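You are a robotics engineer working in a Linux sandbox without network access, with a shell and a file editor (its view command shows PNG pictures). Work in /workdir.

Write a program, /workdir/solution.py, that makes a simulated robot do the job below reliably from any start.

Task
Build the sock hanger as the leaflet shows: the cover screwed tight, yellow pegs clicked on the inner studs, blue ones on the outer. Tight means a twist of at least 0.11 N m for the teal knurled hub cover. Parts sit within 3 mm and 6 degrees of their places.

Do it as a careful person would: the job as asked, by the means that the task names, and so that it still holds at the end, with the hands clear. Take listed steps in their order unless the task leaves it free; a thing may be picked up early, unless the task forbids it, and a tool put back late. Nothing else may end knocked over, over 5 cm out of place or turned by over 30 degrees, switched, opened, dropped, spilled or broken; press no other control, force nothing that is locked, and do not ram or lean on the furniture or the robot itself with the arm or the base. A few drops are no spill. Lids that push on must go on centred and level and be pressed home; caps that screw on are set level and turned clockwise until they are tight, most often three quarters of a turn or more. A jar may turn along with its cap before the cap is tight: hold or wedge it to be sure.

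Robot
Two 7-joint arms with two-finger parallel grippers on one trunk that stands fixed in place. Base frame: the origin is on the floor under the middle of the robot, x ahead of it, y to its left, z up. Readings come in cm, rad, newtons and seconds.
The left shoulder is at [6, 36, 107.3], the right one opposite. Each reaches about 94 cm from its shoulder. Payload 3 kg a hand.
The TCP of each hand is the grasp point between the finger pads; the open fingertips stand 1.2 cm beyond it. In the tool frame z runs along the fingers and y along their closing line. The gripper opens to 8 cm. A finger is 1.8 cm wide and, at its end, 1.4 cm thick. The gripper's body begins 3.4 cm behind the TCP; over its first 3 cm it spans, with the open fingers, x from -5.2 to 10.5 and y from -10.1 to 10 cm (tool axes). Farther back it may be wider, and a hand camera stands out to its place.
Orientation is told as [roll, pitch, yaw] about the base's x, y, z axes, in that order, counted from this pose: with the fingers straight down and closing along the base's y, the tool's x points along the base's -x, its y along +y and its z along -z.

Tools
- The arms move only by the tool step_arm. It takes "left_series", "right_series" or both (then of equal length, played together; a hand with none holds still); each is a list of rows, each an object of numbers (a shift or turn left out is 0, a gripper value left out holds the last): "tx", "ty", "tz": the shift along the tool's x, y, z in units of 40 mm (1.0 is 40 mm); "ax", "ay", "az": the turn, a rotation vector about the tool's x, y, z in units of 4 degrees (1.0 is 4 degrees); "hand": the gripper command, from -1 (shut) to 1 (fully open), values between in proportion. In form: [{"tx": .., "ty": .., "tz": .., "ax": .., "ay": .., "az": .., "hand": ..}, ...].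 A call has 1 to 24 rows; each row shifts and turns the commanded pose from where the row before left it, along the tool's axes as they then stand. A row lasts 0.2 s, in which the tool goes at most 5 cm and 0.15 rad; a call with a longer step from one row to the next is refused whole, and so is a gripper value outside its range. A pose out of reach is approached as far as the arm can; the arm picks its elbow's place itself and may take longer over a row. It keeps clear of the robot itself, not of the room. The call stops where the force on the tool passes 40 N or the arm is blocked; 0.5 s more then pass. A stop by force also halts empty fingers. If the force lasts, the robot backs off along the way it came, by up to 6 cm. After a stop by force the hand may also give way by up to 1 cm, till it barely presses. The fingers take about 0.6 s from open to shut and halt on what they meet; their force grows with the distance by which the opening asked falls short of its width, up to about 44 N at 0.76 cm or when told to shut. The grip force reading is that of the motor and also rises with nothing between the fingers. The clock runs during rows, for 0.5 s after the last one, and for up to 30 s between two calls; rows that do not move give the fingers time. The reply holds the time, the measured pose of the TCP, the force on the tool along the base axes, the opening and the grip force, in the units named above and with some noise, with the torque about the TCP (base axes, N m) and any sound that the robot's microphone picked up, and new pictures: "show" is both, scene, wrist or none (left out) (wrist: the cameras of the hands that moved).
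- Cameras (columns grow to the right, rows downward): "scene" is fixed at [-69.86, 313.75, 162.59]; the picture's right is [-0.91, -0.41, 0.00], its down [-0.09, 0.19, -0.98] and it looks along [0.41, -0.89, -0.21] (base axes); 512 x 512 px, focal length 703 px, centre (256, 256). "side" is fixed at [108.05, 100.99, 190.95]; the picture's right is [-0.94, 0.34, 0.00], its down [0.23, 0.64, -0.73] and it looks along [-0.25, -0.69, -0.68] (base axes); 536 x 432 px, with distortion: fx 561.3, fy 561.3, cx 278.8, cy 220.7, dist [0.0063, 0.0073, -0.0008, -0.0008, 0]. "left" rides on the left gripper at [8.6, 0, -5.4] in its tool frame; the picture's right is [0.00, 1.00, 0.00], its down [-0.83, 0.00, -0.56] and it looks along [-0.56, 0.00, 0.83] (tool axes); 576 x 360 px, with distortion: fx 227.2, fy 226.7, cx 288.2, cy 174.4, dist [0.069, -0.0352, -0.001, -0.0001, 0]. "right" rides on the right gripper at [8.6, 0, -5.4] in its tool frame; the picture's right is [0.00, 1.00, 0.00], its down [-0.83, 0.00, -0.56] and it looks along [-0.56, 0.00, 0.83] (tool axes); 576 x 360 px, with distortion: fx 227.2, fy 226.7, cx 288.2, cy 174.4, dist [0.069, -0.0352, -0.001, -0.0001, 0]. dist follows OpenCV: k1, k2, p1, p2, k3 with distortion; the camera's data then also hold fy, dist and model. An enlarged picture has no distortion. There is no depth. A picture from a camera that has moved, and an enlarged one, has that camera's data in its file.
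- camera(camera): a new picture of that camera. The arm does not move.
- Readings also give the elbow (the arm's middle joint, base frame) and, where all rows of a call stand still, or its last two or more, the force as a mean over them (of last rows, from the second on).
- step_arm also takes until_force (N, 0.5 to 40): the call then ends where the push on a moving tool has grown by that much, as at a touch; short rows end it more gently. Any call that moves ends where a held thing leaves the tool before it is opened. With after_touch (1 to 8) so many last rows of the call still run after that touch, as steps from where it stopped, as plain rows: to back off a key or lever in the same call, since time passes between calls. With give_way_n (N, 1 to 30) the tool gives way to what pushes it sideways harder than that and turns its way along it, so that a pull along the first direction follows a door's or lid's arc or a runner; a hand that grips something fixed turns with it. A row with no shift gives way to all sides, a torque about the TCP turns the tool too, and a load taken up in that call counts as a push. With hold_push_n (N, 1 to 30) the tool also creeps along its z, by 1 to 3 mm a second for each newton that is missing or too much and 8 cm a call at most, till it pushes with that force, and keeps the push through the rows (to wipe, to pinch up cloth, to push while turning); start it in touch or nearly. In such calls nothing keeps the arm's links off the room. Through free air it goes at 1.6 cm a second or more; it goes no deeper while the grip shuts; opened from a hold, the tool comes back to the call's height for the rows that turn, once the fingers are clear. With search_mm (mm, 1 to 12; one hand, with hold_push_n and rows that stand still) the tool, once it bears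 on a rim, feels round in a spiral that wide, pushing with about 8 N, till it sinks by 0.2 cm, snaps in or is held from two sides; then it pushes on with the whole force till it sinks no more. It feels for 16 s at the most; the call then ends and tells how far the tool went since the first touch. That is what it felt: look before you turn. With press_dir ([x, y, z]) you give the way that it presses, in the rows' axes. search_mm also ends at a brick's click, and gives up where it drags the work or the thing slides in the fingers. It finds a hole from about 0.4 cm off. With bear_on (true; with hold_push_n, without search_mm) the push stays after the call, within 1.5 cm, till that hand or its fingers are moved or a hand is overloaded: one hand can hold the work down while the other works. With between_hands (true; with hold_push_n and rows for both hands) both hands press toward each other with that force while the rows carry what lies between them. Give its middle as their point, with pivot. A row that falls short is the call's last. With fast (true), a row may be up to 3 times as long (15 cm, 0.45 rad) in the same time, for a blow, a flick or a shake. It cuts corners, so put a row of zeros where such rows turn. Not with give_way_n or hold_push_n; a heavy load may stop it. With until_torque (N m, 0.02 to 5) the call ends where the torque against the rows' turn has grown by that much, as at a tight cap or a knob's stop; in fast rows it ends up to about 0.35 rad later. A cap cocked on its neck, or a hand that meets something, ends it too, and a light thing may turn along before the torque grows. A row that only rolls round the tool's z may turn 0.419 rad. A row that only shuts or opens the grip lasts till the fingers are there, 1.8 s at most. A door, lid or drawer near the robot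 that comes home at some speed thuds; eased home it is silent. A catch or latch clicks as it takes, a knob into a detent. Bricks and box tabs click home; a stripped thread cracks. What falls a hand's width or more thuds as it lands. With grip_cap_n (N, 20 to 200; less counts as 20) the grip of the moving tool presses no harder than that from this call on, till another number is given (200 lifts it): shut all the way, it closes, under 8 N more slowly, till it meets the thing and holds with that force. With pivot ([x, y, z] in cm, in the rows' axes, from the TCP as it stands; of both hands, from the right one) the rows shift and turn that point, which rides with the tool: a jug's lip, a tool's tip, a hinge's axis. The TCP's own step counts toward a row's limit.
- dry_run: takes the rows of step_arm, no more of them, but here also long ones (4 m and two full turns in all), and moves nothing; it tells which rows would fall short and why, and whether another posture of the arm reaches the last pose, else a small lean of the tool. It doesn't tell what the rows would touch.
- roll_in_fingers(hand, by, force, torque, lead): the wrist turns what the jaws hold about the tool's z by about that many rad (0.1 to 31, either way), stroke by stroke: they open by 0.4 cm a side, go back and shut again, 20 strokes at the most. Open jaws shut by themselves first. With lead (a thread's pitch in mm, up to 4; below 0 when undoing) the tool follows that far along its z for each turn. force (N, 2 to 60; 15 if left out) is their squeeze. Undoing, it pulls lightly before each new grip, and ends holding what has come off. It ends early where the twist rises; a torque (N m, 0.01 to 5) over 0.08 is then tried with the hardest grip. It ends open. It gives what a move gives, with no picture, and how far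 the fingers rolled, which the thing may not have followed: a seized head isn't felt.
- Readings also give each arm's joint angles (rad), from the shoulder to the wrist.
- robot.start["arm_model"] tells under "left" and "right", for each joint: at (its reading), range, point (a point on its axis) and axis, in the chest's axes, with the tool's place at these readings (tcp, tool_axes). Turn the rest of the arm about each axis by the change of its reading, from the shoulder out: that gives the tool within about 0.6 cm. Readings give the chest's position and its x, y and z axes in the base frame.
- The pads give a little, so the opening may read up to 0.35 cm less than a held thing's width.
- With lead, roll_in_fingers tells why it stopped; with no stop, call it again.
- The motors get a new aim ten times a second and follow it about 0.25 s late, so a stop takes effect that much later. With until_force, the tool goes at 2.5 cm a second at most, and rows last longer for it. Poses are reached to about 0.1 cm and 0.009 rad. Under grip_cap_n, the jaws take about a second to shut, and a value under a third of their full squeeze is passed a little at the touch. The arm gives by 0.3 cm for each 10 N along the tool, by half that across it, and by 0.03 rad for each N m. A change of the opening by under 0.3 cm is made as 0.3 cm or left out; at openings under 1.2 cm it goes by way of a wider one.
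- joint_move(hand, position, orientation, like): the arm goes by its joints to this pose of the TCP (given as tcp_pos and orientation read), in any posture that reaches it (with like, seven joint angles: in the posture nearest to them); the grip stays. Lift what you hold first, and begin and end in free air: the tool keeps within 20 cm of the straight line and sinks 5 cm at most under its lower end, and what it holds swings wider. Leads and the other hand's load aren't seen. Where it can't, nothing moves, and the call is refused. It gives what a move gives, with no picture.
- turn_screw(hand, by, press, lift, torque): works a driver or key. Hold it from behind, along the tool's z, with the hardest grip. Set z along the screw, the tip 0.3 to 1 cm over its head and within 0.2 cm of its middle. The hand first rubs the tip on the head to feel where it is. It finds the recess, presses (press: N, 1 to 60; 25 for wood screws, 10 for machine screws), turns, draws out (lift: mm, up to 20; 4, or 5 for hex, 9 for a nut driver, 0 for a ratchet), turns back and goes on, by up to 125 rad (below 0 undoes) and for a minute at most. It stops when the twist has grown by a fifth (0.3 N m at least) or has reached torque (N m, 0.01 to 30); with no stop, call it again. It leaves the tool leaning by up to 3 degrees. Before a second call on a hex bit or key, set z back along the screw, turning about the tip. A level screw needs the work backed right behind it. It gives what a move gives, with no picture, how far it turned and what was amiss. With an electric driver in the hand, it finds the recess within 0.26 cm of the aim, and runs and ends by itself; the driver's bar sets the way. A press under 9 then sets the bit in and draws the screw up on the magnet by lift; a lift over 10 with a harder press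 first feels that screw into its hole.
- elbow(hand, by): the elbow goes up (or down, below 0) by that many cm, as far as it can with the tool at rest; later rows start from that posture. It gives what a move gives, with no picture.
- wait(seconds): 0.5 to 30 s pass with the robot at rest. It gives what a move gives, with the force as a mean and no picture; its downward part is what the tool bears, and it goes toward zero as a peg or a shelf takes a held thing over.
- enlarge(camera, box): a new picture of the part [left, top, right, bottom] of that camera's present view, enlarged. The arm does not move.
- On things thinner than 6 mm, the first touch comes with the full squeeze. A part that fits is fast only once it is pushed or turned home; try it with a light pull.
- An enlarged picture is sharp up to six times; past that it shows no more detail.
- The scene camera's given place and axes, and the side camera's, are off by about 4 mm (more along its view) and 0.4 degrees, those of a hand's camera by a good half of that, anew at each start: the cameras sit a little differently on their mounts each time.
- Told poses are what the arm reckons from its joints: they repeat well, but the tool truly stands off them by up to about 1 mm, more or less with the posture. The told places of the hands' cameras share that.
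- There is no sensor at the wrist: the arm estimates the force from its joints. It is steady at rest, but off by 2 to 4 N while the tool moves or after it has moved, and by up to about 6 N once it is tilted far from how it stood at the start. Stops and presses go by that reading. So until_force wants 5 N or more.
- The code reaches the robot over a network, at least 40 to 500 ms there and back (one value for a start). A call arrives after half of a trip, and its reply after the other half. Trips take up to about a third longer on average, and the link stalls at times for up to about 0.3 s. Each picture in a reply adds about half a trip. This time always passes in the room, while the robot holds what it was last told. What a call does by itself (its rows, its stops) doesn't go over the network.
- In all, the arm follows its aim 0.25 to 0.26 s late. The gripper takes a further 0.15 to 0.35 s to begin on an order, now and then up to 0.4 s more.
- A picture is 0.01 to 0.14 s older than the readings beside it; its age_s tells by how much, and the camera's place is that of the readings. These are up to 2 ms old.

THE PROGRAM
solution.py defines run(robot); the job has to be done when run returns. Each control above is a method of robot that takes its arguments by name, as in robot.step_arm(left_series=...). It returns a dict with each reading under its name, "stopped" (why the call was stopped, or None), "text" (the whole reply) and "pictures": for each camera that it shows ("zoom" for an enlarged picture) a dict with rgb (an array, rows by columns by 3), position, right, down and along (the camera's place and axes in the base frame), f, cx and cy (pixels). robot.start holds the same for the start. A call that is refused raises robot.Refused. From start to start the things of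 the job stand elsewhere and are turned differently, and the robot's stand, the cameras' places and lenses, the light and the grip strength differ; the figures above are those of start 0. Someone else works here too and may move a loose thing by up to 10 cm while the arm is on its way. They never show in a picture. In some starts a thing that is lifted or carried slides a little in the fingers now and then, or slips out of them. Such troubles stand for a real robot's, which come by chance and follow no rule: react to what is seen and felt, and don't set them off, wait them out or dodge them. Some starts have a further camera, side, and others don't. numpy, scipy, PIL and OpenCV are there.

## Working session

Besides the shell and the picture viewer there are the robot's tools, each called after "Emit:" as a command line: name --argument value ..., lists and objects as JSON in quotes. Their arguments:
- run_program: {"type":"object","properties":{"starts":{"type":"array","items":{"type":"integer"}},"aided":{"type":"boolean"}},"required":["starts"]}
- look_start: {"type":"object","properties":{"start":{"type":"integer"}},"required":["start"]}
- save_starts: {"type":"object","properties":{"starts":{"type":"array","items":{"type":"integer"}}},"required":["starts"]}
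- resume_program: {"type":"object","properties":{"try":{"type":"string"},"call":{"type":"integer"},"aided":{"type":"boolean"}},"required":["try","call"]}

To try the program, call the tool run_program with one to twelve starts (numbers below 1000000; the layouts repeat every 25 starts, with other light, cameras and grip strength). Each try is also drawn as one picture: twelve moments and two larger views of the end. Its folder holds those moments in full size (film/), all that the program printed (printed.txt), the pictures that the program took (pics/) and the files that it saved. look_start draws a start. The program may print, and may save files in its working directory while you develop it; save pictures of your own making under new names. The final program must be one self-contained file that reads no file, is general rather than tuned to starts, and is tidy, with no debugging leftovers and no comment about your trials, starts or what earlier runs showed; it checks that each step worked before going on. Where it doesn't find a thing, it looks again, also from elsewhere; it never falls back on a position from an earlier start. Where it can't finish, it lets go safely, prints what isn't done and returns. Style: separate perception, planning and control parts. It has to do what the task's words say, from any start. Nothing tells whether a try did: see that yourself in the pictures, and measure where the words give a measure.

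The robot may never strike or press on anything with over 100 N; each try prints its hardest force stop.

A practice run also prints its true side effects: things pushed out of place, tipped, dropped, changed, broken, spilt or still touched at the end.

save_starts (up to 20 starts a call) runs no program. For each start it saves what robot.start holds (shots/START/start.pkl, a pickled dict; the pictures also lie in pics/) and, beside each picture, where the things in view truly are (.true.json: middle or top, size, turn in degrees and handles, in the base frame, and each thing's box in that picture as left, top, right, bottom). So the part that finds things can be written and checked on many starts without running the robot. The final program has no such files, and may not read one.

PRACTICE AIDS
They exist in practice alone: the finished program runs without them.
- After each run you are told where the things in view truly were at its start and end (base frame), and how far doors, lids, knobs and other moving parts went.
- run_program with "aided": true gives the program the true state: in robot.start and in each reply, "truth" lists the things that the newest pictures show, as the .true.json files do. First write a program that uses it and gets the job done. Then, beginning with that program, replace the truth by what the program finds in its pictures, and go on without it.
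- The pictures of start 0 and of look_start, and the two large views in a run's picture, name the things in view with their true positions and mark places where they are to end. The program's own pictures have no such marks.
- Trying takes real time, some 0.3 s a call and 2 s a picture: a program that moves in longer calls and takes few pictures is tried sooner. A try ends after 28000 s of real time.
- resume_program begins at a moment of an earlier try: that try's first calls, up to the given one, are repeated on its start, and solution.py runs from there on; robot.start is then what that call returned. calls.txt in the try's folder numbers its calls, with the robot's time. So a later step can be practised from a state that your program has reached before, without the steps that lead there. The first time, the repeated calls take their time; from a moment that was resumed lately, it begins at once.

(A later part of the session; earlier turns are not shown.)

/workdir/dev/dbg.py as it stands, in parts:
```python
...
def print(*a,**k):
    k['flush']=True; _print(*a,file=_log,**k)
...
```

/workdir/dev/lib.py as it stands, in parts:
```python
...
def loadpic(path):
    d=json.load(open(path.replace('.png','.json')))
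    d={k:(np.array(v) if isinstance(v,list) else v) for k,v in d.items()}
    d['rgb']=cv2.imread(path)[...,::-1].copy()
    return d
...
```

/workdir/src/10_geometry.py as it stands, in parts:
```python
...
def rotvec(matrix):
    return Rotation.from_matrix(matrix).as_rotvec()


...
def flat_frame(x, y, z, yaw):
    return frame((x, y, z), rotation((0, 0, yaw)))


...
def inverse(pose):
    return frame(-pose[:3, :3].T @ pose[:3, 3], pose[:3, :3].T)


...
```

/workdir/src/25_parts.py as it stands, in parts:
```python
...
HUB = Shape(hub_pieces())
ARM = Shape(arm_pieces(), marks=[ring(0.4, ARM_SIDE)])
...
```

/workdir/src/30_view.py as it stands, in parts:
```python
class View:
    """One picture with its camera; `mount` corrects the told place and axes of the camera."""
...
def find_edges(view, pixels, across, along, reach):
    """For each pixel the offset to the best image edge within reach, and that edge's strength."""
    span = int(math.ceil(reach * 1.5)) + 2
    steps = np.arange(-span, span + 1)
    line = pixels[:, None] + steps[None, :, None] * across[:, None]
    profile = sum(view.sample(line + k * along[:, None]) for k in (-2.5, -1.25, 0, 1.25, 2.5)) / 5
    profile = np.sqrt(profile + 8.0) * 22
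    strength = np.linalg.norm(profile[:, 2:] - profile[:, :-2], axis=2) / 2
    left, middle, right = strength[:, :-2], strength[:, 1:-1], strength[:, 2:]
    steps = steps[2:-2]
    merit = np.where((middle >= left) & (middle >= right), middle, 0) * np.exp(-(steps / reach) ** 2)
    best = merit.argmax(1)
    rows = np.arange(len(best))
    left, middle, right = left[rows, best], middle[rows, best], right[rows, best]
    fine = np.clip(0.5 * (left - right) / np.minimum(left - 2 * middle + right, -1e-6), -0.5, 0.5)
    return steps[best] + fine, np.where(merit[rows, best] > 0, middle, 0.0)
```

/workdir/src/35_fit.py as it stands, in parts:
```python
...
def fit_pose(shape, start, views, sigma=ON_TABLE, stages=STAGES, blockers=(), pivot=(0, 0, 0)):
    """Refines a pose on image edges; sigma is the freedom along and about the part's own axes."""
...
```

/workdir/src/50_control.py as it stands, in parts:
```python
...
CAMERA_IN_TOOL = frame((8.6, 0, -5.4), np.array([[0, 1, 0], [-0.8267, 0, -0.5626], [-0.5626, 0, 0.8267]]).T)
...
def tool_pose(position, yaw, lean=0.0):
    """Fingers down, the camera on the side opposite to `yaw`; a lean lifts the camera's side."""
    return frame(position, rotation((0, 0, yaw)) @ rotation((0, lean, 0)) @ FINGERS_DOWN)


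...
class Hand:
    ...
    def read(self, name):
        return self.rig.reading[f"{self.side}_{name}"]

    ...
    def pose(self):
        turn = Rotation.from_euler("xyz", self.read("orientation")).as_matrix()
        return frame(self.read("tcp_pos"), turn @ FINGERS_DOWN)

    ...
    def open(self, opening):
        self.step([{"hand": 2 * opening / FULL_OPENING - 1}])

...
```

```bash
cd /workdir && cat dev/mk.sh dev/dbg.py dev/e1.py dev/e3.py dev/lib.py; cat runs/008_start0/log.txt
```

```text
#!/bin/bash
# mk.sh experiment.py : build solution.py from src + dbg + experiment
cd /workdir; cat src/*.py dev/dbg.py "$@" > solution.py; python3 -m py_compile solution.py
np.set_printoptions(precision=3,suppress=True,linewidth=200)
def xyyaw(p): return np.array([*p[:3,3],np.degrees(yaw_of(p))])
def tw(p): return np.concatenate([p[:3,3],np.degrees(rotvec(p[:3,:3]))])
_KNOWN=('t:','left_','right_','chest','left joints','right joints')
def extra(r): return ' | '.join(l for l in r['text'].split('\n') if not l.startswith(_KNOWN))
def show(h,tag='',goal=None):
    r=h.rig.reading
    print(f"{tag:10s} t={r['t']} p={h.position} o={h.read('orientation')} F={h.force} M={h.read('moment')} w={h.width} gf={h.read('gripper_force')}", '' if goal is None else f'err={tw(inverse(goal)@h.pose)}', r['stopped'] or '', extra(r),flush=True)
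_n=[0]
def dump(view,items,tag='',blockers=()):
    sc=1.5
    im=cv2.resize(view.rgb[...,::-1],None,fx=sc,fy=sc,interpolation=cv2.INTER_CUBIC)
    for sh,pose in items:
        p=sh.trace(view,pose,blockers,spacing=5)[2]
        for u in view.project(apply(pose,p)):
            cv2.circle(im,tuple(((u+0.5)*sc*8-4).round().astype(int)),7,(0,0,255),-1,cv2.LINE_AA,3)
    _n[0]+=1
    cv2.imwrite('ov%03d_%s.jpg'%(_n[0],tag),im)
def outline(shape,pose): return apply(pose,shape.corners)
_log=open('log.txt','w')
_print=print
def print(*a,**k):
    k['flush']=True; _print(*a,file=_log,**k)
def dev_rig(robot):
    s=robot.start
    s.setdefault('arm_model',{'left':{'point':[[6,36,0]]},'right':{'point':[[6,-36,0]]}})
    s.setdefault('pictures',{})
    for side in ('left','right'):
        if side not in s['pictures']: s['pictures'][side]=robot.camera(camera=side)['pictures'][side]
    return Rig(robot)
def rig0(robot):
    rig=dev_rig(robot)
    rig.left.mount=np.array([-0.119,-0.12,-0.13,-0.002,0.001,0.001]); rig.right.mount=np.array([-0.207,0.22,-0.204,-0.002,0,0])
    return rig
def settle(h,g,point=(0,0,0),tol=0.04,n=4):
    for i in range(n):
        e=apply(h.pose,point)-apply(g,point)
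        if np.hypot(*e[:2])<tol and abs(e[2])<0.1: break
        h.move(shifted(h.pose,*(-e*0.8)))
    return apply(h.pose,point)-apply(g,point),i
def calib(h,hub,yaws):
    views=[];poses=[]
    c=hub[:3,3]
    for yaw,lean in yaws:
        T=tool_pose((0,0,0),yaw,lean); cam=T@CAMERA_IN_TOOL
        pos=c+[0,0,1]-(cam[:3,3]+16*cam[:3,2])+np.append(heading(yaw),0)*1.0
        g=tool_pose(pos,yaw,lean); print('slack',h.slack(g),h.wrist_turn(g))
        h.move(g); show(h,'cal',g)
        v=h.close_up(outline(HUB,hub))
        p=search_pose(HUB,hub,v,(0.8,0.8,0,0,0,0.1),0.12)
        f=fit_pose(HUB,p,[v],(1,1,0.4,0,0,0.2)); print(xyyaw(f.pose),f.support,f.count)
        views.append(v); poses.append(f.pose)
    h.mount,hub=fit_mount(HUB,poses,views,h.mount); print('mount',h.mount,xyyaw(hub))
    for v in views: f=fit_pose(HUB,hub,[v],(1,1,0.4,0,0,0.2)); print('  ',xyyaw(f.pose),f.support)
    return hub
def run(robot):
    rig=Rig(robot); L,R=rig.left,rig.right
    hub=flat_frame(72.9,2.08,74,0.843-math.pi/3)
    g=tool_pose((72.9,2.08,82),0); L.move(g,opening=3); show(L,'hover',g)
    for i in range(3): L.move(g); show(L,'again',g)
    for i in range(2): L.step([{}]); show(L,'still',g)
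    for d in ((0.05,0,0),(0.05,0.05,0),(0.02,0.05,0.05),(0,0,0)):
        q=shifted(g,*d); L.move(q); show(L,'small',q)
    g=tool_pose((72.9,2.08,76.8),0); L.move(g,step=1.5); show(L,'down',g)
    L.open(0); show(L,'shut',g)
    L.move(shifted(g,z=0.4),step=1); show(L,'lift')
    g=tool_pose((65.5,2,77.2),math.radians(16-48.3)); L.move(g,step=1.5); show(L,'carry',g)
    L.move(shifted(g,z=-0.45),step=0.3,rest=2); show(L,'set',g)
    L.open(3); L.move(shifted(g,z=6))
    hub=flat_frame(65.5,2,74,math.radians(16-60))
    hub=calib(L,hub,[(0.6,0),(-0.8,-0.25),(-2.2,0),(-3.4,0.45)])
    L.move(shifted(L.pose,z=8),tool_pose((50,40,98),-1.57))
    R.move(tool_pose((55,-30,98),0),tool_pose((64,0,90),0))
    calib(R,hub,[(-0.6,0),(0.8,-0.25),(2.2,0),(3.4,0.45)])
    R.move(shifted(R.pose,z=8),tool_pose((48,-40,98),0))
def pick_arm(L,arm,g=3.7):
    yaw=yaw_of(arm)
    L.move(tool_pose(apply(arm,(g,0,8)),yaw),opening=2.6)
    v=L.close_up(outline(ARM,arm))
    p=search_pose(ARM,arm,v,(0.6,0.6,0,0,0,0.06),0.1,pivot=(6,0,0))
    f=fit_pose(ARM,p,[v],pivot=(6,0,0)); print('arm',xyyaw(f.pose),f.support,f.count); dump(v,[(ARM,f.pose)],'arm')
    arm=f.pose; G=tool_pose(apply(arm,(g,0,1.55)),yaw_of(arm))
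    L.move(shifted(G,z=1.5),G,step=2); show(L,'at',G)
    L.open(0); show(L,'shut',G); held=inverse(G)@arm
    L.move(shifted(G,z=4),step=2)
    return held
def look(L,held,hub):
    v=L.close_up(np.vstack([outline(HUB,hub),apply(L.pose@held,[(3,0,1)])]),0)
    f=fit_pose(ARM,v.tool@held,[v],(0.5,0.05,0.2,0.01,0.05,0.02),pivot=(3.7,0,0.8))
    h=fit_pose(HUB,hub,[v],(1,1,0.2,0,0,0.2),blockers=[(ARM,f.pose)])
    print('held change',tw(inverse(v.tool@held)@f.pose),f.support,f.count,'hub',xyyaw(h.pose),h.support,h.count)
    dump(v,[(ARM,f.pose),(HUB,h.pose)],'ins')
    return inverse(v.tool)@f.pose,h.pose
def run(robot):
    rig=rig0(robot); L,R=rig.left,rig.right
    hub=flat_frame(65.52,1.93,73.84,math.radians(-44.17))
    held=pick_arm(L,flat_frame(62.25,28.15,73.84,-1.59))
    def goal(z,dx=0,dy=0): return hub@spoke_frame(5)@frame((dx,dy,z))@inverse(held)
    L.move(goal(4),goal(1.5))
    held,hub=look(L,held,hub)
    for dx,dy in ((0,0),(0.1,0),(0,0.12),(-0.18,0),(0,-0.2),(0,0)):
        print('--',dx,dy)
        L.move(goal(1.05,dx,dy)); print(settle(L,goal(1.05,dx,dy),held[:3,3]))
        p=L.pose
        for dz in (-0.35,-0.35,-0.35,-0.3):
            L.step([dict(tz=-dz/4),{},{}]); show(L,'push',goal(0))
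        L.step([dict(tz=-0.1)]*4); show(L,'up',goal(0))
        L.move(goal(1.5))
        held,hub=look(L,held,hub)
import math, json, glob, sys, pickle
import cv2
import numpy as np
from scipy.spatial import ConvexHull
from scipy.spatial.transform import Rotation
np.set_printoptions(precision=3,suppress=True,linewidth=160)
for f in sorted(glob.glob('/workdir/src/*.py')):
    exec(compile(open(f).read(),f,'exec'))
def loadpic(path):
    d=json.load(open(path.replace('.png','.json')))
    d={k:(np.array(v) if isinstance(v,list) else v) for k,v in d.items()}
    d['rgb']=cv2.imread(path)[...,::-1].copy()
    return d
def overlay(view,items,sc=2,blockers=()):
    im=cv2.resize(view.rgb[...,::-1],None,fx=sc,fy=sc,interpolation=cv2.INTER_CUBIC)
    for sh,pose in items:
        e,t,p,tg=sh.trace(view,pose,blockers,spacing=4)
        for u in view.project(apply(pose,p)):
            cv2.circle(im,tuple(((u+0.5)*sc*8-4).round().astype(int)),6,(0,0,255),-1,cv2.LINE_AA,3)
    return im
def tile(ims,cols,name):
    H=max(i.shape[0] for i in ims); W=max(i.shape[1] for i in ims)
    M=np.zeros(((len(ims)+cols-1)//cols*H,cols*W,3),np.uint8)
    for k,i in enumerate(ims): M[(k//cols)*H:(k//cols)*H+i.shape[0],(k%cols)*W:(k%cols)*W+i.shape[1]]=i
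    cv2.imwrite(name,M)
def shape_fit(groups,params,sig,reaches=(8,6,5,4,3,3,2,2,2)):
    """groups: list of (views, mountfn(params), builder(params)->kwargs, posefn(params)); fits all params with sig>0"""
    keys=[k for k in params if sig.get(k,0)>0]; p0=dict(params)
    for reach in reaches:
        Js=[];rs=[];ws=[]
        for views,mf,build,pf in groups:
            kw=build(params); sh=Shape(**kw); pose=pf(params)
            alts=[]
            for k in keys:
                q=dict(params); q[k]+=1e-4; kq=build(q)
                alts.append((np.vstack(list(kq.get('solids',[]))+list(kq.get('marks',[]))),pf(q),mf(q)))
            for v in views:
                v.remount(mf(params))
                e,t,p,tg=sh.trace(v,pose,spacing=3)
                if len(p)==0: continue
                px,n,al=edge_normals(v,pose,p,tg); off,st=find_edges(v,px,n,al,reach)
                J=[]
                for C,po,m in alts:
                    v.remount(m); pp=C[sh.ends[e,0]]*(1-t)+C[sh.ends[e,1]]*t
                    J.append(((v.project(apply(po,pp))-px)*n).sum(1)/1e-4)
                v.remount(mf(params))
                Js.append(np.array(J).T); rs.append(off); ws.append(np.clip((st-2)/10,0,1))
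        J=np.vstack(Js); r=np.concatenate(rs); w0=np.concatenate(ws)
        S=np.array([sig[k] for k in keys]); cur=np.array([params[k]-p0[k] for k in keys]); d=np.zeros(len(keys))
        for it in range(5):
            w=w0/(1+((r-J@d)/(0.4*reach))**2)**2/10
            d=np.linalg.solve(J.T@(J*w[:,None])+np.diag(1/S**2),J.T@(w*r)-cur/S**2)
        for k,x in zip(keys,d): params[k]+=x
    print('med abs',np.median(np.abs(r[w0>0.5])),len(r))
    return params
arm [ 62.236  28.196  73.842 -91.162] 0.8415693640708923 281
at         t=65.6 p=[62.2  24.46 75.47] o=[0.0, 0.0, -1.588] F=[-1.9 -0.2  0.1] M=[-0.04, -0.17, 0.02] w=2.55 gf=0.0 err=[-0.036  0.04  -0.078  0.     0.    -0.177]  
shut       t=67.1 p=[62.17 24.46 75.44] o=[0.0, 0.0, -1.588] F=[-2.1 -0.3  0. ] M=[-0.04, -0.19, 0.03] w=1.3 gf=43.6 err=[-0.037  0.01  -0.048  0.     0.    -0.177]  
held change [-0.168  0.     0.012 -0.013  0.069  0.061] 0.9266319274902344 132 hub [ 65.543   1.909  73.823 -44.176] 0.8719472289085388 893
-- 0 0
(array([-0.028,  0.014, -0.051]), 3)
push       t=76.6 p=[63.85 -4.85 76.31] o=[0.005, 0.005, -1.819] F=[-1.5  0.5  4.3] M=[0.25, 0.04, -0.08] w=1.3 gf=43.8 err=[-0.004  0.018 -0.944 -0.273  0.356 -0.015]  
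push       t=77.9 p=[63.88 -4.85 76.18] o=[0.009, 0.01, -1.819] F=[-2.5  0.2  8.2] M=[0.44, -0.1, -0.13] w=1.3 gf=44.2 err=[ 0.003  0.047 -0.814 -0.502  0.642 -0.013]  
push       t=79.2 p=[63.89 -4.88 75.99] o=[0.009, 0.012, -1.819] F=[-2.6  0.1  9.9] M=[0.58, -0.12, -0.04] w=1.3 gf=43.9 err=[-0.023  0.064 -0.624 -0.502  0.757 -0.013]  
push       t=80.5 p=[63.92 -4.92 75.98] o=[0.011, 0.01, -1.817] F=[-4.9  1.7 16.5] M=[0.58, -0.07, -0.02] w=1.3 gf=44.0 err=[-0.054  0.103 -0.614 -0.616  0.643 -0.127]  
up         t=81.9 p=[63.81 -4.78 76.65] o=[-0.002, 0.001, -1.82] F=[-2.2 -0.4 -2.1] M=[0.02, -0.09, -0.16] w=1.3 gf=44.1 err=[ 0.053 -0.038 -1.284  0.128  0.126  0.041]  
held change [-0.001  0.023  0.224 -0.011  2.128 -0.225] 1.0 117 hub [ 65.504   1.905  73.847 -44.171] 0.8732151389122009 925
-- 0.1 0
(array([ 0.012, -0.022,  0.073]), 0)
push       t=85.5 p=[63.79 -4.94 76.22] o=[0.009, -0.035, -1.82] F=[-0.8 -0.1  3.2] M=[0.29, -0.02, -0.07] w=1.3 gf=44.0 err=[-0.176  0.026 -0.906 -0.484  0.19   0.272]  
push       t=86.8 p=[63.85 -4.99 76.19] o=[0.012, -0.033, -1.815] F=[-2.6  1.4  9.7] M=[0.29, -0.13, -0.03] w=1.3 gf=43.5 err=[-0.209  0.096 -0.874 -0.666  0.306 -0.013]  
push       t=88.1 p=[63.86 -4.99 76.1 ] o=[0.014, -0.028, -1.813] F=[-2.8  2.  14.3] M=[0.57, -0.24, -0.01] w=1.3 gf=44.1 err=[-0.203  0.106 -0.784 -0.784  0.594 -0.125]  
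push       t=89.4 p=[63.92 -5.04 76.01] o=[0.014, -0.03, -1.813] F=[-3.   3.3 18.4] M=[0.5, -0.1, 0.02] w=1.31 gf=43.6 err=[-0.234  0.176 -0.693 -0.784  0.479 -0.126]  
up         t=90.9 p=[63.73 -4.86 76.61] o=[0.007, -0.044, -1.819] F=[-0.9  0.6 -2.2] M=[-0.11, -0.17, -0.17] w=1.31 gf=43.8 err=[-0.128 -0.051 -1.298 -0.37  -0.325  0.213]  
held change [-0.025 -0.014  0.144  0.007  1.37   0.139] 0.9902008175849915 115 hub [ 65.589   1.865  73.818 -43.968] 0.8798435926437378 946
-- 0 0.12
(array([ 0.027,  0.023, -0.092]), 2)
push       t=96.2 p=[64.16 -4.93 76.15] o=[0.0, -0.056, -1.808] F=[-0.8  2.2  4.7] M=[-0.01, 0.06, -0.03] w=1.31 gf=43.9 err=[-0.09   0.261 -0.92  -0.008  0.358 -0.351]  
push       t=97.5 p=[64.17 -4.97 76.12] o=[0.002, -0.049, -1.808] F=[-2.9  3.5  9.8] M=[0.24, -0.04, -0.03] w=1.31 gf=43.7 err=[-0.125  0.28  -0.888 -0.121  0.759 -0.35 ]  
push       t=98.9 p=[64.19 -5.   76.05] o=[0.004, -0.046, -1.808] F=[-4.3  2.3 14.9] M=[0.43, -0.16, 0.0] w=1.31 gf=44.0 err=[-0.144  0.307 -0.816 -0.235  0.932 -0.349]  
push       t=100.2 p=[64.22 -5.05 76.02] o=[0.005, -0.052, -1.808] F=[-5.9  2.4 17.9] M=[0.3, -0.04, -0.02] w=1.31 gf=43.4 err=[-0.184  0.348 -0.784 -0.294  0.588 -0.349]  
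up         t=101.7 p=[64.05 -4.87 76.49] o=[0.0, -0.061, -1.808] F=[-2.1  0.1 -2.8] M=[0.09, -0.18, -0.22] w=1.31 gf=44.2 err=[-0.079  0.14  -1.261 -0.009  0.071 -0.351]  
held change [-0.027  0.011  0.114 -0.005  1.206 -0.1  ] 0.9826086759567261 115 hub [ 65.662   1.807  73.833 -43.736] 0.875610888004303 958
-- -0.18 0
(array([-0.018, -0.029,  0.025]), 1)
push       t=106.0 p=[64.07 -4.66 75.91] o=[-0.003, -0.085, -1.808] F=[-1.9 -0.4  0.7] M=[0.03, -0.19, 0.06] w=1.31 gf=44.3 err=[ 0.184  0.002 -0.719  0.186 -0.097 -0.019]  
push       t=107.2 p=[64.04 -4.72 75.66] o=[-0.003, -0.091, -1.81] F=[-1.9  0.4  2.6] M=[-0.21, -0.04, -0.02] w=1.31 gf=43.9 err=[ 0.14  -0.013 -0.465  0.196 -0.441  0.095]  
push       t=108.5 p=[64.1  -4.73 75.42] o=[-0.002, -0.096, -1.81] F=[-1.6 -0.2  5.5] M=[-0.24, 0.02, 0.02] w=1.31 gf=44.3 err=[ 0.164  0.048 -0.226  0.139 -0.728  0.095]  
push       t=109.8 p=[64.12 -4.81 75.36] o=[0.0, -0.096, -1.81] F=[-1.9  1.6 10.6] M=[-0.25, 0.1, 0.02] w=1.31 gf=44.3 err=[ 0.097  0.086 -0.16   0.025 -0.728  0.094]  
up         t=111.3 p=[64.02 -4.62 76.51] o=[-0.004, -0.085, -1.81] F=[-1.9 -0.6 -2.4] M=[-0.02, -0.34, -0.12] w=1.31 gf=43.4 err=[ 0.161 -0.056 -1.32   0.253 -0.097  0.095]  
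held change [-0.038  0.01  -0.047 -0.005 -0.076 -0.111] 0.9270203709602356 131 hub [ 65.602   1.86   73.821 -44.637] 0.872955858707428 944
-- 0 -0.2
(array([-0.023,  0.031,  0.019]), 0)
push       t=114.7 p=[63.6  -4.83 76.17] o=[0.005, -0.075, -1.817] F=[-1.3  1.   4.3] M=[0.09, -0.26, -0.05] w=1.31 gf=44.2 err=[-0.111 -0.23  -0.926 -0.289  0.4   -0.293]  
push       t=116.0 p=[63.69 -4.88 76.13] o=[0.009, -0.068, -1.817] F=[-1.5  2.1 10.1] M=[0.28, -0.29, -0.03] w=1.31 gf=43.7 err=[-0.134 -0.131 -0.883 -0.517  0.802 -0.291]  
push       t=117.3 p=[63.67 -4.94 75.99] o=[0.01, -0.07, -1.817] F=[-2.9  1.8 13.2] M=[0.24, -0.3, -0.01] w=1.31 gf=43.7 err=[-0.185 -0.135 -0.739 -0.574  0.687 -0.291]  
push       t=118.6 p=[63.71 -4.99 75.99] o=[0.012, -0.07, -1.817] F=[-4.3  3.  17.1] M=[0.22, -0.3, 0.0] w=1.31 gf=43.6 err=[-0.224 -0.084 -0.736 -0.689  0.688 -0.29 ]  
up         t=120.1 p=[63.63 -4.78 76.51] o=[0.001, -0.08, -1.817] F=[-1.9  0.1 -2. ] M=[0.01, -0.24, 0.04] w=1.31 gf=43.8 err=[-0.083 -0.214 -1.269 -0.06   0.113 -0.294]  
held change [ 0.024 -0.006  0.118  0.004  1.185  0.059] 0.9777665734291077 113 hub [ 65.642   1.836  73.818 -44.392] 0.8710115551948547 965
-- 0 0
(array([ 0.016, -0.012, -0.078]), 1)
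push       t=124.4 p=[63.95 -4.86 75.89] o=[0.0, -0.103, -1.817] F=[-1.6 -0.6 -1.5] M=[0.0, -0.27, 0.09] w=1.31 gf=44.6 err=[-0.087  0.038 -0.688  0.002 -0.02  -0.108]  
push       t=125.7 p=[63.92 -4.89 75.58] o=[0.0, -0.114, -1.819] F=[-0.7  1.6  3.4] M=[-0.35, -0.04, 0.01] w=1.31 gf=43.8 err=[-0.091  0.017 -0.376  0.014 -0.65   0.006]  
push       t=127.0 p=[63.94 -4.91 75.37] o=[0.002, -0.119, -1.818] F=[-0.7 -0.5  5.1] M=[-0.27, 0.01, 0.01] w=1.31 gf=44.4 err=[-0.084  0.041 -0.166 -0.107 -0.936 -0.052]  
push       t=128.3 p=[63.97 -4.95 75.36] o=[0.003, -0.117, -1.818] F=[-1.   1.5  9.3] M=[-0.29, 0.03, 0.02] w=1.31 gf=44.5 err=[-0.114  0.08  -0.153 -0.164 -0.822 -0.052]  
up         t=129.7 p=[63.96 -4.77 76.44] o=[0.002, -0.108, -1.817] F=[-1.  -0.6 -2. ] M=[-0.03, -0.11, -0.05] w=1.31 gf=43.6 err=[-0.054  0.026 -1.245 -0.113 -0.306 -0.108]  
held change [-0.04   0.006 -0.032 -0.003  0.151 -0.063] 0.9202944040298462 130 hub [ 65.518   1.7    73.824 -44.565] 0.9014080762863159 988
```

```bash
cd /workdir && ls runs/008_start0 runs/008_start0/pics && cat dev/mont.py && python3 dev/mont.py /tmp/m.png 2 1 runs/008_start0/ov001_arm.jpg runs/008_start0/ov002_ins.jpg runs/008_start0/ov006_ins.jpg runs/008_start0/ov008_ins.jpg
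```

```text
runs/008_start0:
calls.txt
film
film.png
log.txt
ov001_arm.jpg
ov002_ins.jpg
ov003_ins.jpg
ov004_ins.jpg
ov005_ins.jpg
ov006_ins.jpg
ov007_ins.jpg
ov008_ins.jpg
pics
printed.txt
solution.py

runs/008_start0/pics:
048_left.json
048_left.png
049_right.json
049_right.png
051_zoom.json
051_zoom.png
057_zoom.json
057_zoom.png
072_zoom.json
072_zoom.png
081_zoom.json
081_zoom.png
093_zoom.json
093_zoom.png
104_zoom.json
104_zoom.png
113_zoom.json
113_zoom.png
123_zoom.json
123_zoom.png
import sys, cv2, numpy as np
# mont.py out cols scale [r] files...
out=sys.argv[1]; cols=int(sys.argv[2]); sc=float(sys.argv[3]); fs=sys.argv[4:]
rot = fs[0]=='r'
if rot: fs=fs[1:]
ims=[cv2.imread(f) for f in fs]
if rot: ims=[i[::-1,::-1].copy() for i in ims]
ims=[cv2.resize(i,None,fx=sc,fy=sc,interpolation=cv2.INTER_CUBIC if sc>1 else cv2.INTER_AREA) for i in ims]
H=max(i.shape[0] for i in ims); W=max(i.shape[1] for i in ims)
rows=(len(ims)+cols-1)//cols
M=np.zeros((rows*H,cols*W,3),np.uint8)
for k,i in enumerate(ims):
    y=(k//cols)*H; x=(k%cols)*W
    M[y:y+i.shape[0],x:x+i.shape[1]]=i
    cv2.putText(M,fs[k].split('/')[-1][:-4],(x+3,y+14),0,0.45,(0,0,255),1)
cv2.imwrite(out,M)
```

View /tmp/m.png

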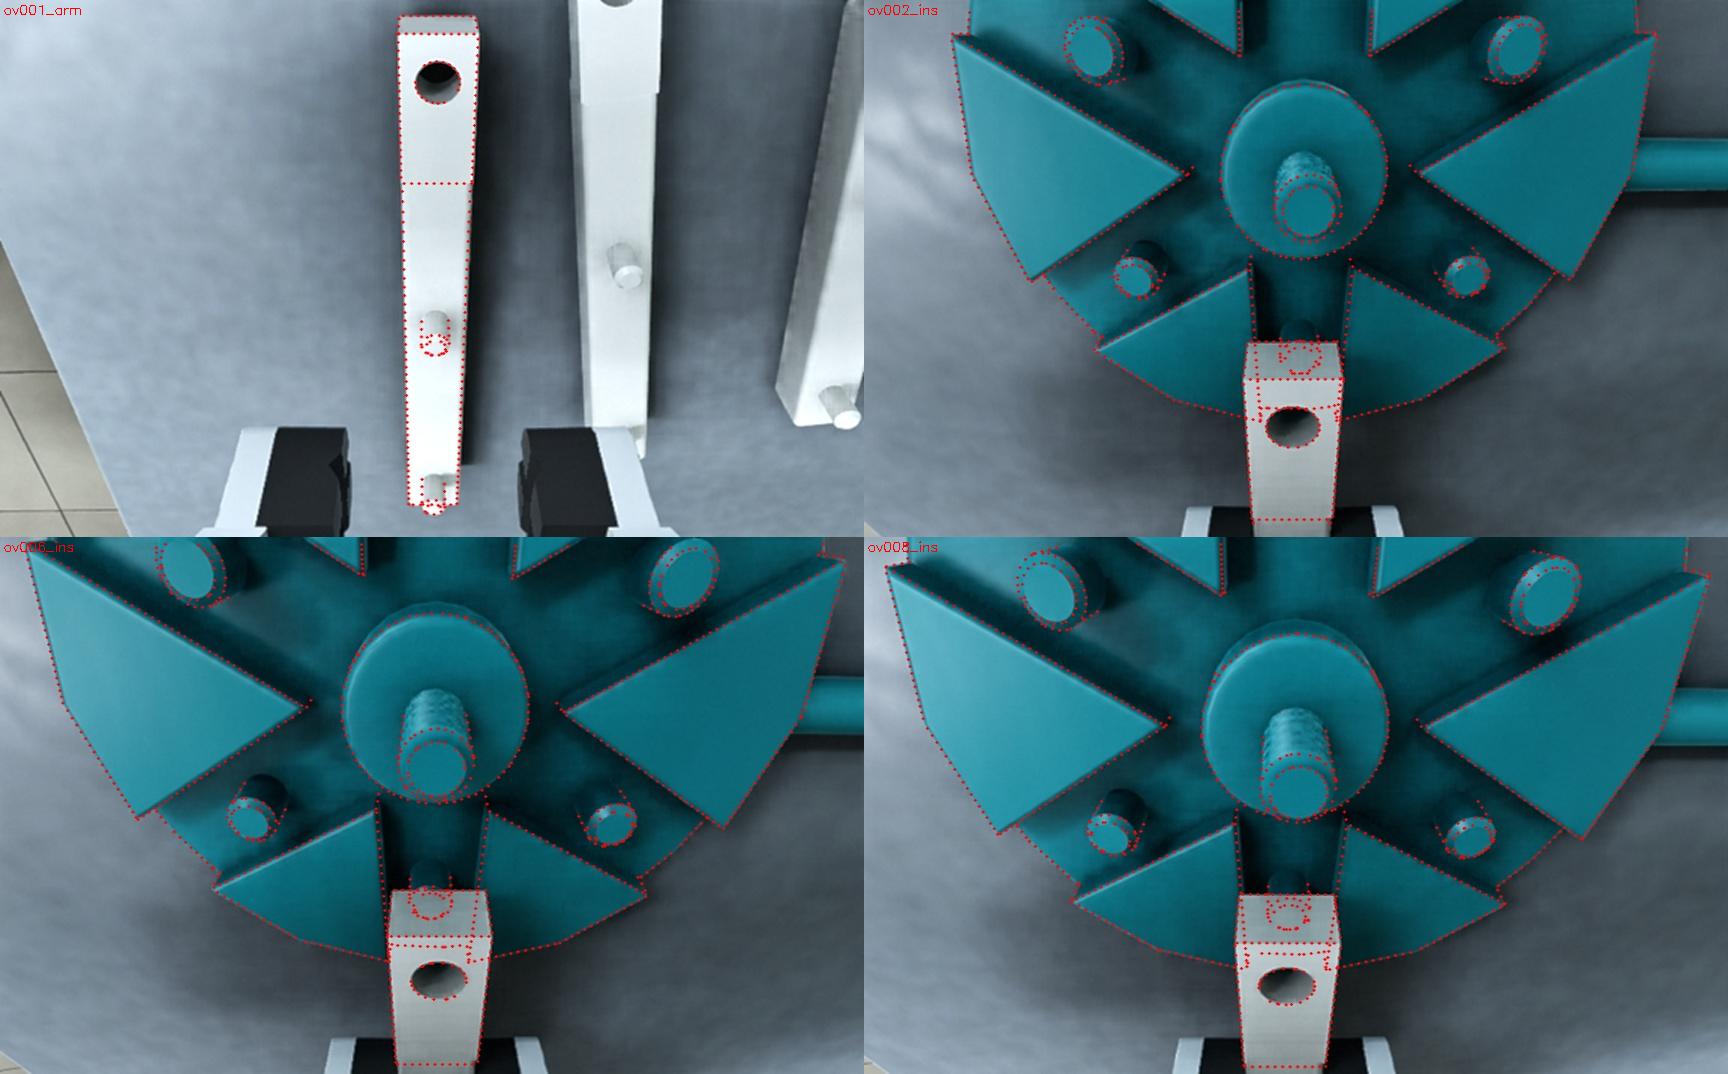

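View /workdir/start0/pics/000_side.png

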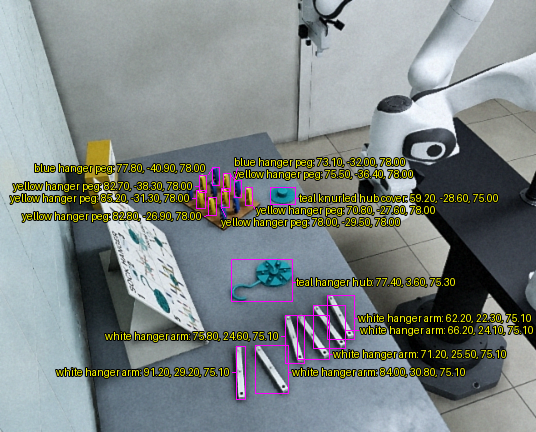

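```bash
cd /workdir && ls shots/0/pics && python3 -c "
import json
d=json.load(open('shots/0/pics/000_side.true.json'))
print(json.dumps(d)[:1500])"; cat runs/008_start0/printed.txt | tail -30; nproc; free -g
```

```text
000_left.json
000_left.png
000_left.true.json
000_right.json
000_right.png
000_right.true.json
000_scene.json
000_scene.png
000_scene.true.json
000_side.json
000_side.png
000_side.true.json
{"time_s": 0.0, "things": [{"name": "teal hanger hub", "centre": [77.4, 3.6, 75.3], "size": [10.0, 19.2, 3.0], "yaw": -72.0, "tilt": 0, "foot_top_z": [73.8, 76.8], "box": [231, 259, 292, 301]}, {"name": "white hanger arm", "centre": [62.2, 22.3, 75.1], "size": [13.6, 1.4, 2.3], "yaw": -91.0, "tilt": 0, "foot_top_z": [74.0, 76.3], "box": [327, 295, 354, 339]}, {"name": "white hanger arm", "centre": [66.2, 24.1, 75.1], "size": [13.6, 1.4, 2.3], "yaw": -82.0, "tilt": 0, "foot_top_z": [74.0, 76.3], "box": [313, 305, 345, 348]}, {"name": "white hanger arm", "centre": [71.2, 25.5, 75.1], "size": [13.6, 1.4, 2.3], "yaw": -82.0, "tilt": 0, "foot_top_z": [74.0, 76.3], "box": [297, 315, 329, 359]}, {"name": "white hanger arm", "centre": [75.8, 24.6, 75.1], "size": [13.6, 1.4, 2.3], "yaw": -97.0, "tilt": 0, "foot_top_z": [74.0, 76.3], "box": [285, 315, 304, 363]}, {"name": "white hanger arm", "centre": [91.2, 29.2, 75.1], "size": [13.6, 1.4, 2.3], "yaw": -103.0, "tilt": 0, "foot_top_z": [74.0, 76.3], "box": [236, 346, 245, 399]}, {"name": "white hanger arm", "centre": [84.0, 30.8, 75.1], "size": [13.6, 1.4, 2.3], "yaw": -79.0, "tilt": 0, "foot_top_z": [74.0, 76.3], "box": [255, 345, 288, 393]}, {"name": "teal knurled hub cover", "centre": [59.2, -28.6, 75.0], "size": [8.4, 8.0, 2.1], "yaw": -84.0, "tilt": 0, "foot_top_z": [74.0, 76.1], "box": [270, 187, 295, 204]}, {"name": "yellow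 hanger peg", "centre": [70.8, -27.6, 78.0], "size": [2.1, 1.3, 6.4], "yaw": -62.0, "tilt": 0, "foot_top_z"
2
               total        used        free      shared  buff/cache   available
Mem:               3           0           3           0           0           3
Swap:              0           0           0
```

```bash
cd /workdir && python3 - <<'E'
import cv2
a=cv2.imread('runs/008_start0/pics/057_zoom.png')[190:360,200:380]
b=cv2.imread('runs/008_start0/pics/051_zoom.png')[0:170,200:380]
import numpy as np
cv2.imwrite('/tmp/m.png',cv2.resize(np.hstack([a,b]),None,fx=4,fy=4,interpolation=cv2.INTER_CUBIC))
E
```

```text
Traceback (most recent call last):
  File "<stdin>", line 5, in <module>
ValueError: all the input array dimensions except for the concatenation axis must match exactly, but along dimension 0, the array at index 0 has size 168 and the array at index 1 has size 170
```

View /tmp/m.png

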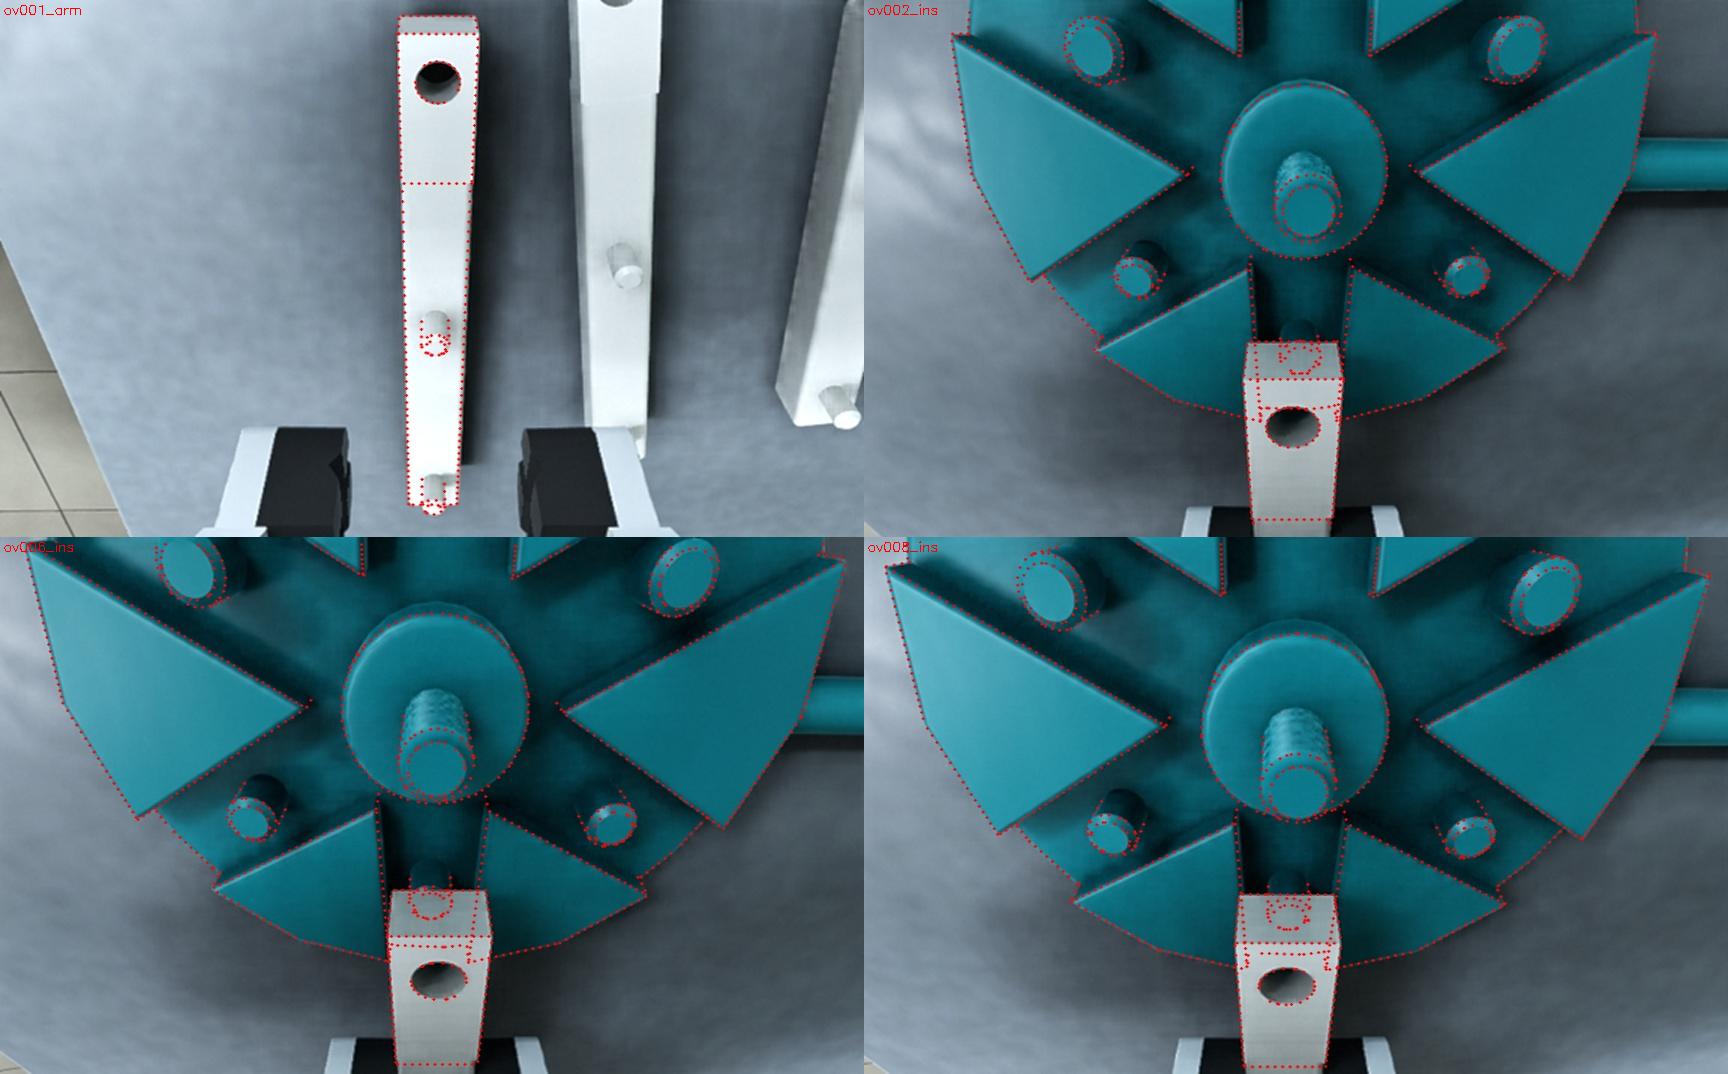

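```bash
cd /workdir && python3 - <<'E'
import cv2
a=cv2.imread('runs/008_start0/pics/057_zoom.png')[190:355,200:380]
b=cv2.imread('runs/008_start0/pics/051_zoom.png')[0:165,200:380]
import numpy as np
cv2.imwrite('/tmp/m.png',cv2.resize(np.hstack([a,b]),None,fx=4,fy=4,interpolation=cv2.INTER_CUBIC))
E
cat runs/008_start0/pics/057_zoom.json; cat runs/008_start0/pics/051_zoom.json; grep -n enlarge runs/008_start0/calls.txt | head
```

```text
{"position": [65.75, 3.5, 82.4], "right": [0.969, -0.2467, 0.0051], "down": [-0.2067, -0.8005, 0.5625], "along": [-0.1346, -0.5461, -0.8268], "f": 328.4, "cx": 280.9, "cy": 245.2, "age_s": 0.052}{"position": [62.22, 33.0, 87.18], "right": [0.9998, -0.0184, 0.0005], "down": [-0.0155, -0.8273, 0.5615], "along": [-0.0099, -0.5614, -0.8275], "f": 468.7, "cx": 284.3, "cy": 152.5, "age_s": 0.054}19:19 22.8 s enlarge
21:21 26.2 s enlarge
23:23 29.6 s enlarge
25:25 32.7 s enlarge
29:29 43.6 s enlarge
31:31 47.0 s enlarge
33:33 50.5 s enlarge
35:35 53.6 s enlarge
41:41 64.0 s enlarge
46:46 70.7 s enlarge
```

View /tmp/m.png

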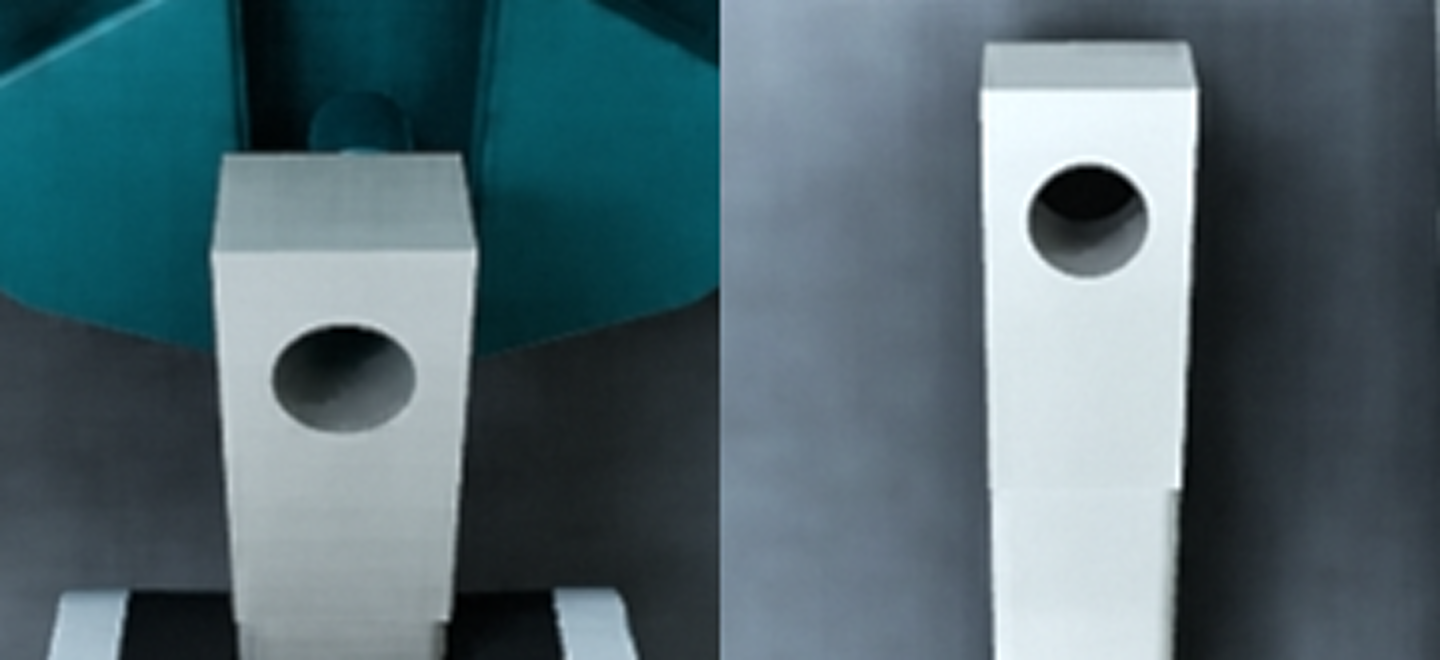

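```bash
cd /workdir && cat > /tmp/t1.py <<'E'
exec(open('dev/lib.py').read())
ML=np.array([-0.119,-0.12,-0.13,-0.002,0.001,0.001])
p=loadpic('runs/008_start0/pics/057_zoom.png'); v=View(p,ML); tool=v.told@inverse(CAMERA_IN_TOOL)
print(p['rgb'][290:310,248:266,1].mean(0)); print(p['rgb'][290:310,306:324,1].mean(0))
p0=loadpic('runs/008_start0/pics/051_zoom.png'); v0=View(p0,ML)
print(p0['rgb'][30:50,258:274,1].mean(0)); print(p0['rgb'][30:50,311:327,1].mean(0))
def tw(p): return np.concatenate([p[:3,3],np.degrees(rotvec(p[:3,:3]))])
src=open('src/30_view.py').read()
for name,expr in (('sqrt','np.sqrt(profile + 8.0) * 22'),('raw','profile*1.0'),('g1.5','(profile/200)**1.5*200'),('g2.2','(profile/200)**2.2*200')):
    exec(src.replace('np.sqrt(profile + 8.0) * 22',expr))
    arm=flat_frame(62.236,28.196,73.84,math.radians(-91.162))
    f=fit_pose(ARM,arm,[v0],(1,1,0.01,0,0,0.1),pivot=(6,0,0))
    g=fit_pose(ARM,arm,[v0],(1,1,1,0,0,0.1),pivot=(6,0,0))
    T=tool_pose((62.17,24.46,75.44),-1.588); held=inverse(T)@f.pose
    h=fit_pose(ARM,tool@held,[v],(0.5,0.5,0.5,0.001,0.001,0.02),pivot=(3.7,0,0.8))
    h2=fit_pose(ARM,tool@held,[v],(0.5,0.5,0.001,0.001,0.001,0.02),pivot=(3.7,0,0.8))
    hub=flat_frame(65.52,1.93,73.84,math.radians(-44.17))
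    hh=fit_pose(HUB,hub,[v],(1,1,1,0,0,0.2),blockers=[(ARM,h.pose)])
    print(name,f.pose[:3,3],g.pose[:3,3],tw(inverse(tool@held)@h.pose),tw(inverse(tool@held)@h2.pose)[:3],hh.pose[:3,3])
E
python3 /tmp/t1.py
```

```text
[ 48.35  48.45  48.5   48.75  49.25  47.9   49.15 103.15 181.6  199.35 192.5  189.05 190.2  190.6  189.7  189.4  189.15 189.15]
[181.4  181.8  181.7  181.85 181.65 181.8  181.65 183.1  187.6  141.9   62.75  33.35  35.    35.4   34.95  33.95  33.4   33.1 ]
[ 97.7   97.    95.45  92.75  91.85  87.9   81.7  166.9  254.35 250.   247.   248.3  247.8  247.25 247.   246.8 ]
[242.2  242.   242.4  243.4  242.55 244.7  253.85 193.1   80.1   25.25  30.4   30.65  30.25  31.1   32.55  34.35]
sqrt [62.235 28.195 73.84 ] [62.244 28.292 74.119] [-0.13  -0.001  0.061 -0.     0.     0.225] [-0.086  0.003  0.   ] [65.543  1.909 73.822]
raw [62.245 28.194 73.84 ] [62.243 28.223 73.918] [-0.104 -0.009  0.025 -0.    -0.     0.204] [-0.086 -0.009  0.   ] [65.542  1.909 73.826]
g1.5 [62.243 28.193 73.84 ] [62.243 28.203 73.863] [-0.081 -0.008 -0.004 -0.    -0.     0.216] [-0.084 -0.008 -0.   ] [65.542  1.91  73.827]
g2.2 [62.241 28.192 73.84 ] [62.241 28.19  73.837] [-0.059 -0.006 -0.033 -0.    -0.     0.217] [-0.082 -0.007 -0.   ] [65.539  1.908 73.825]
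```

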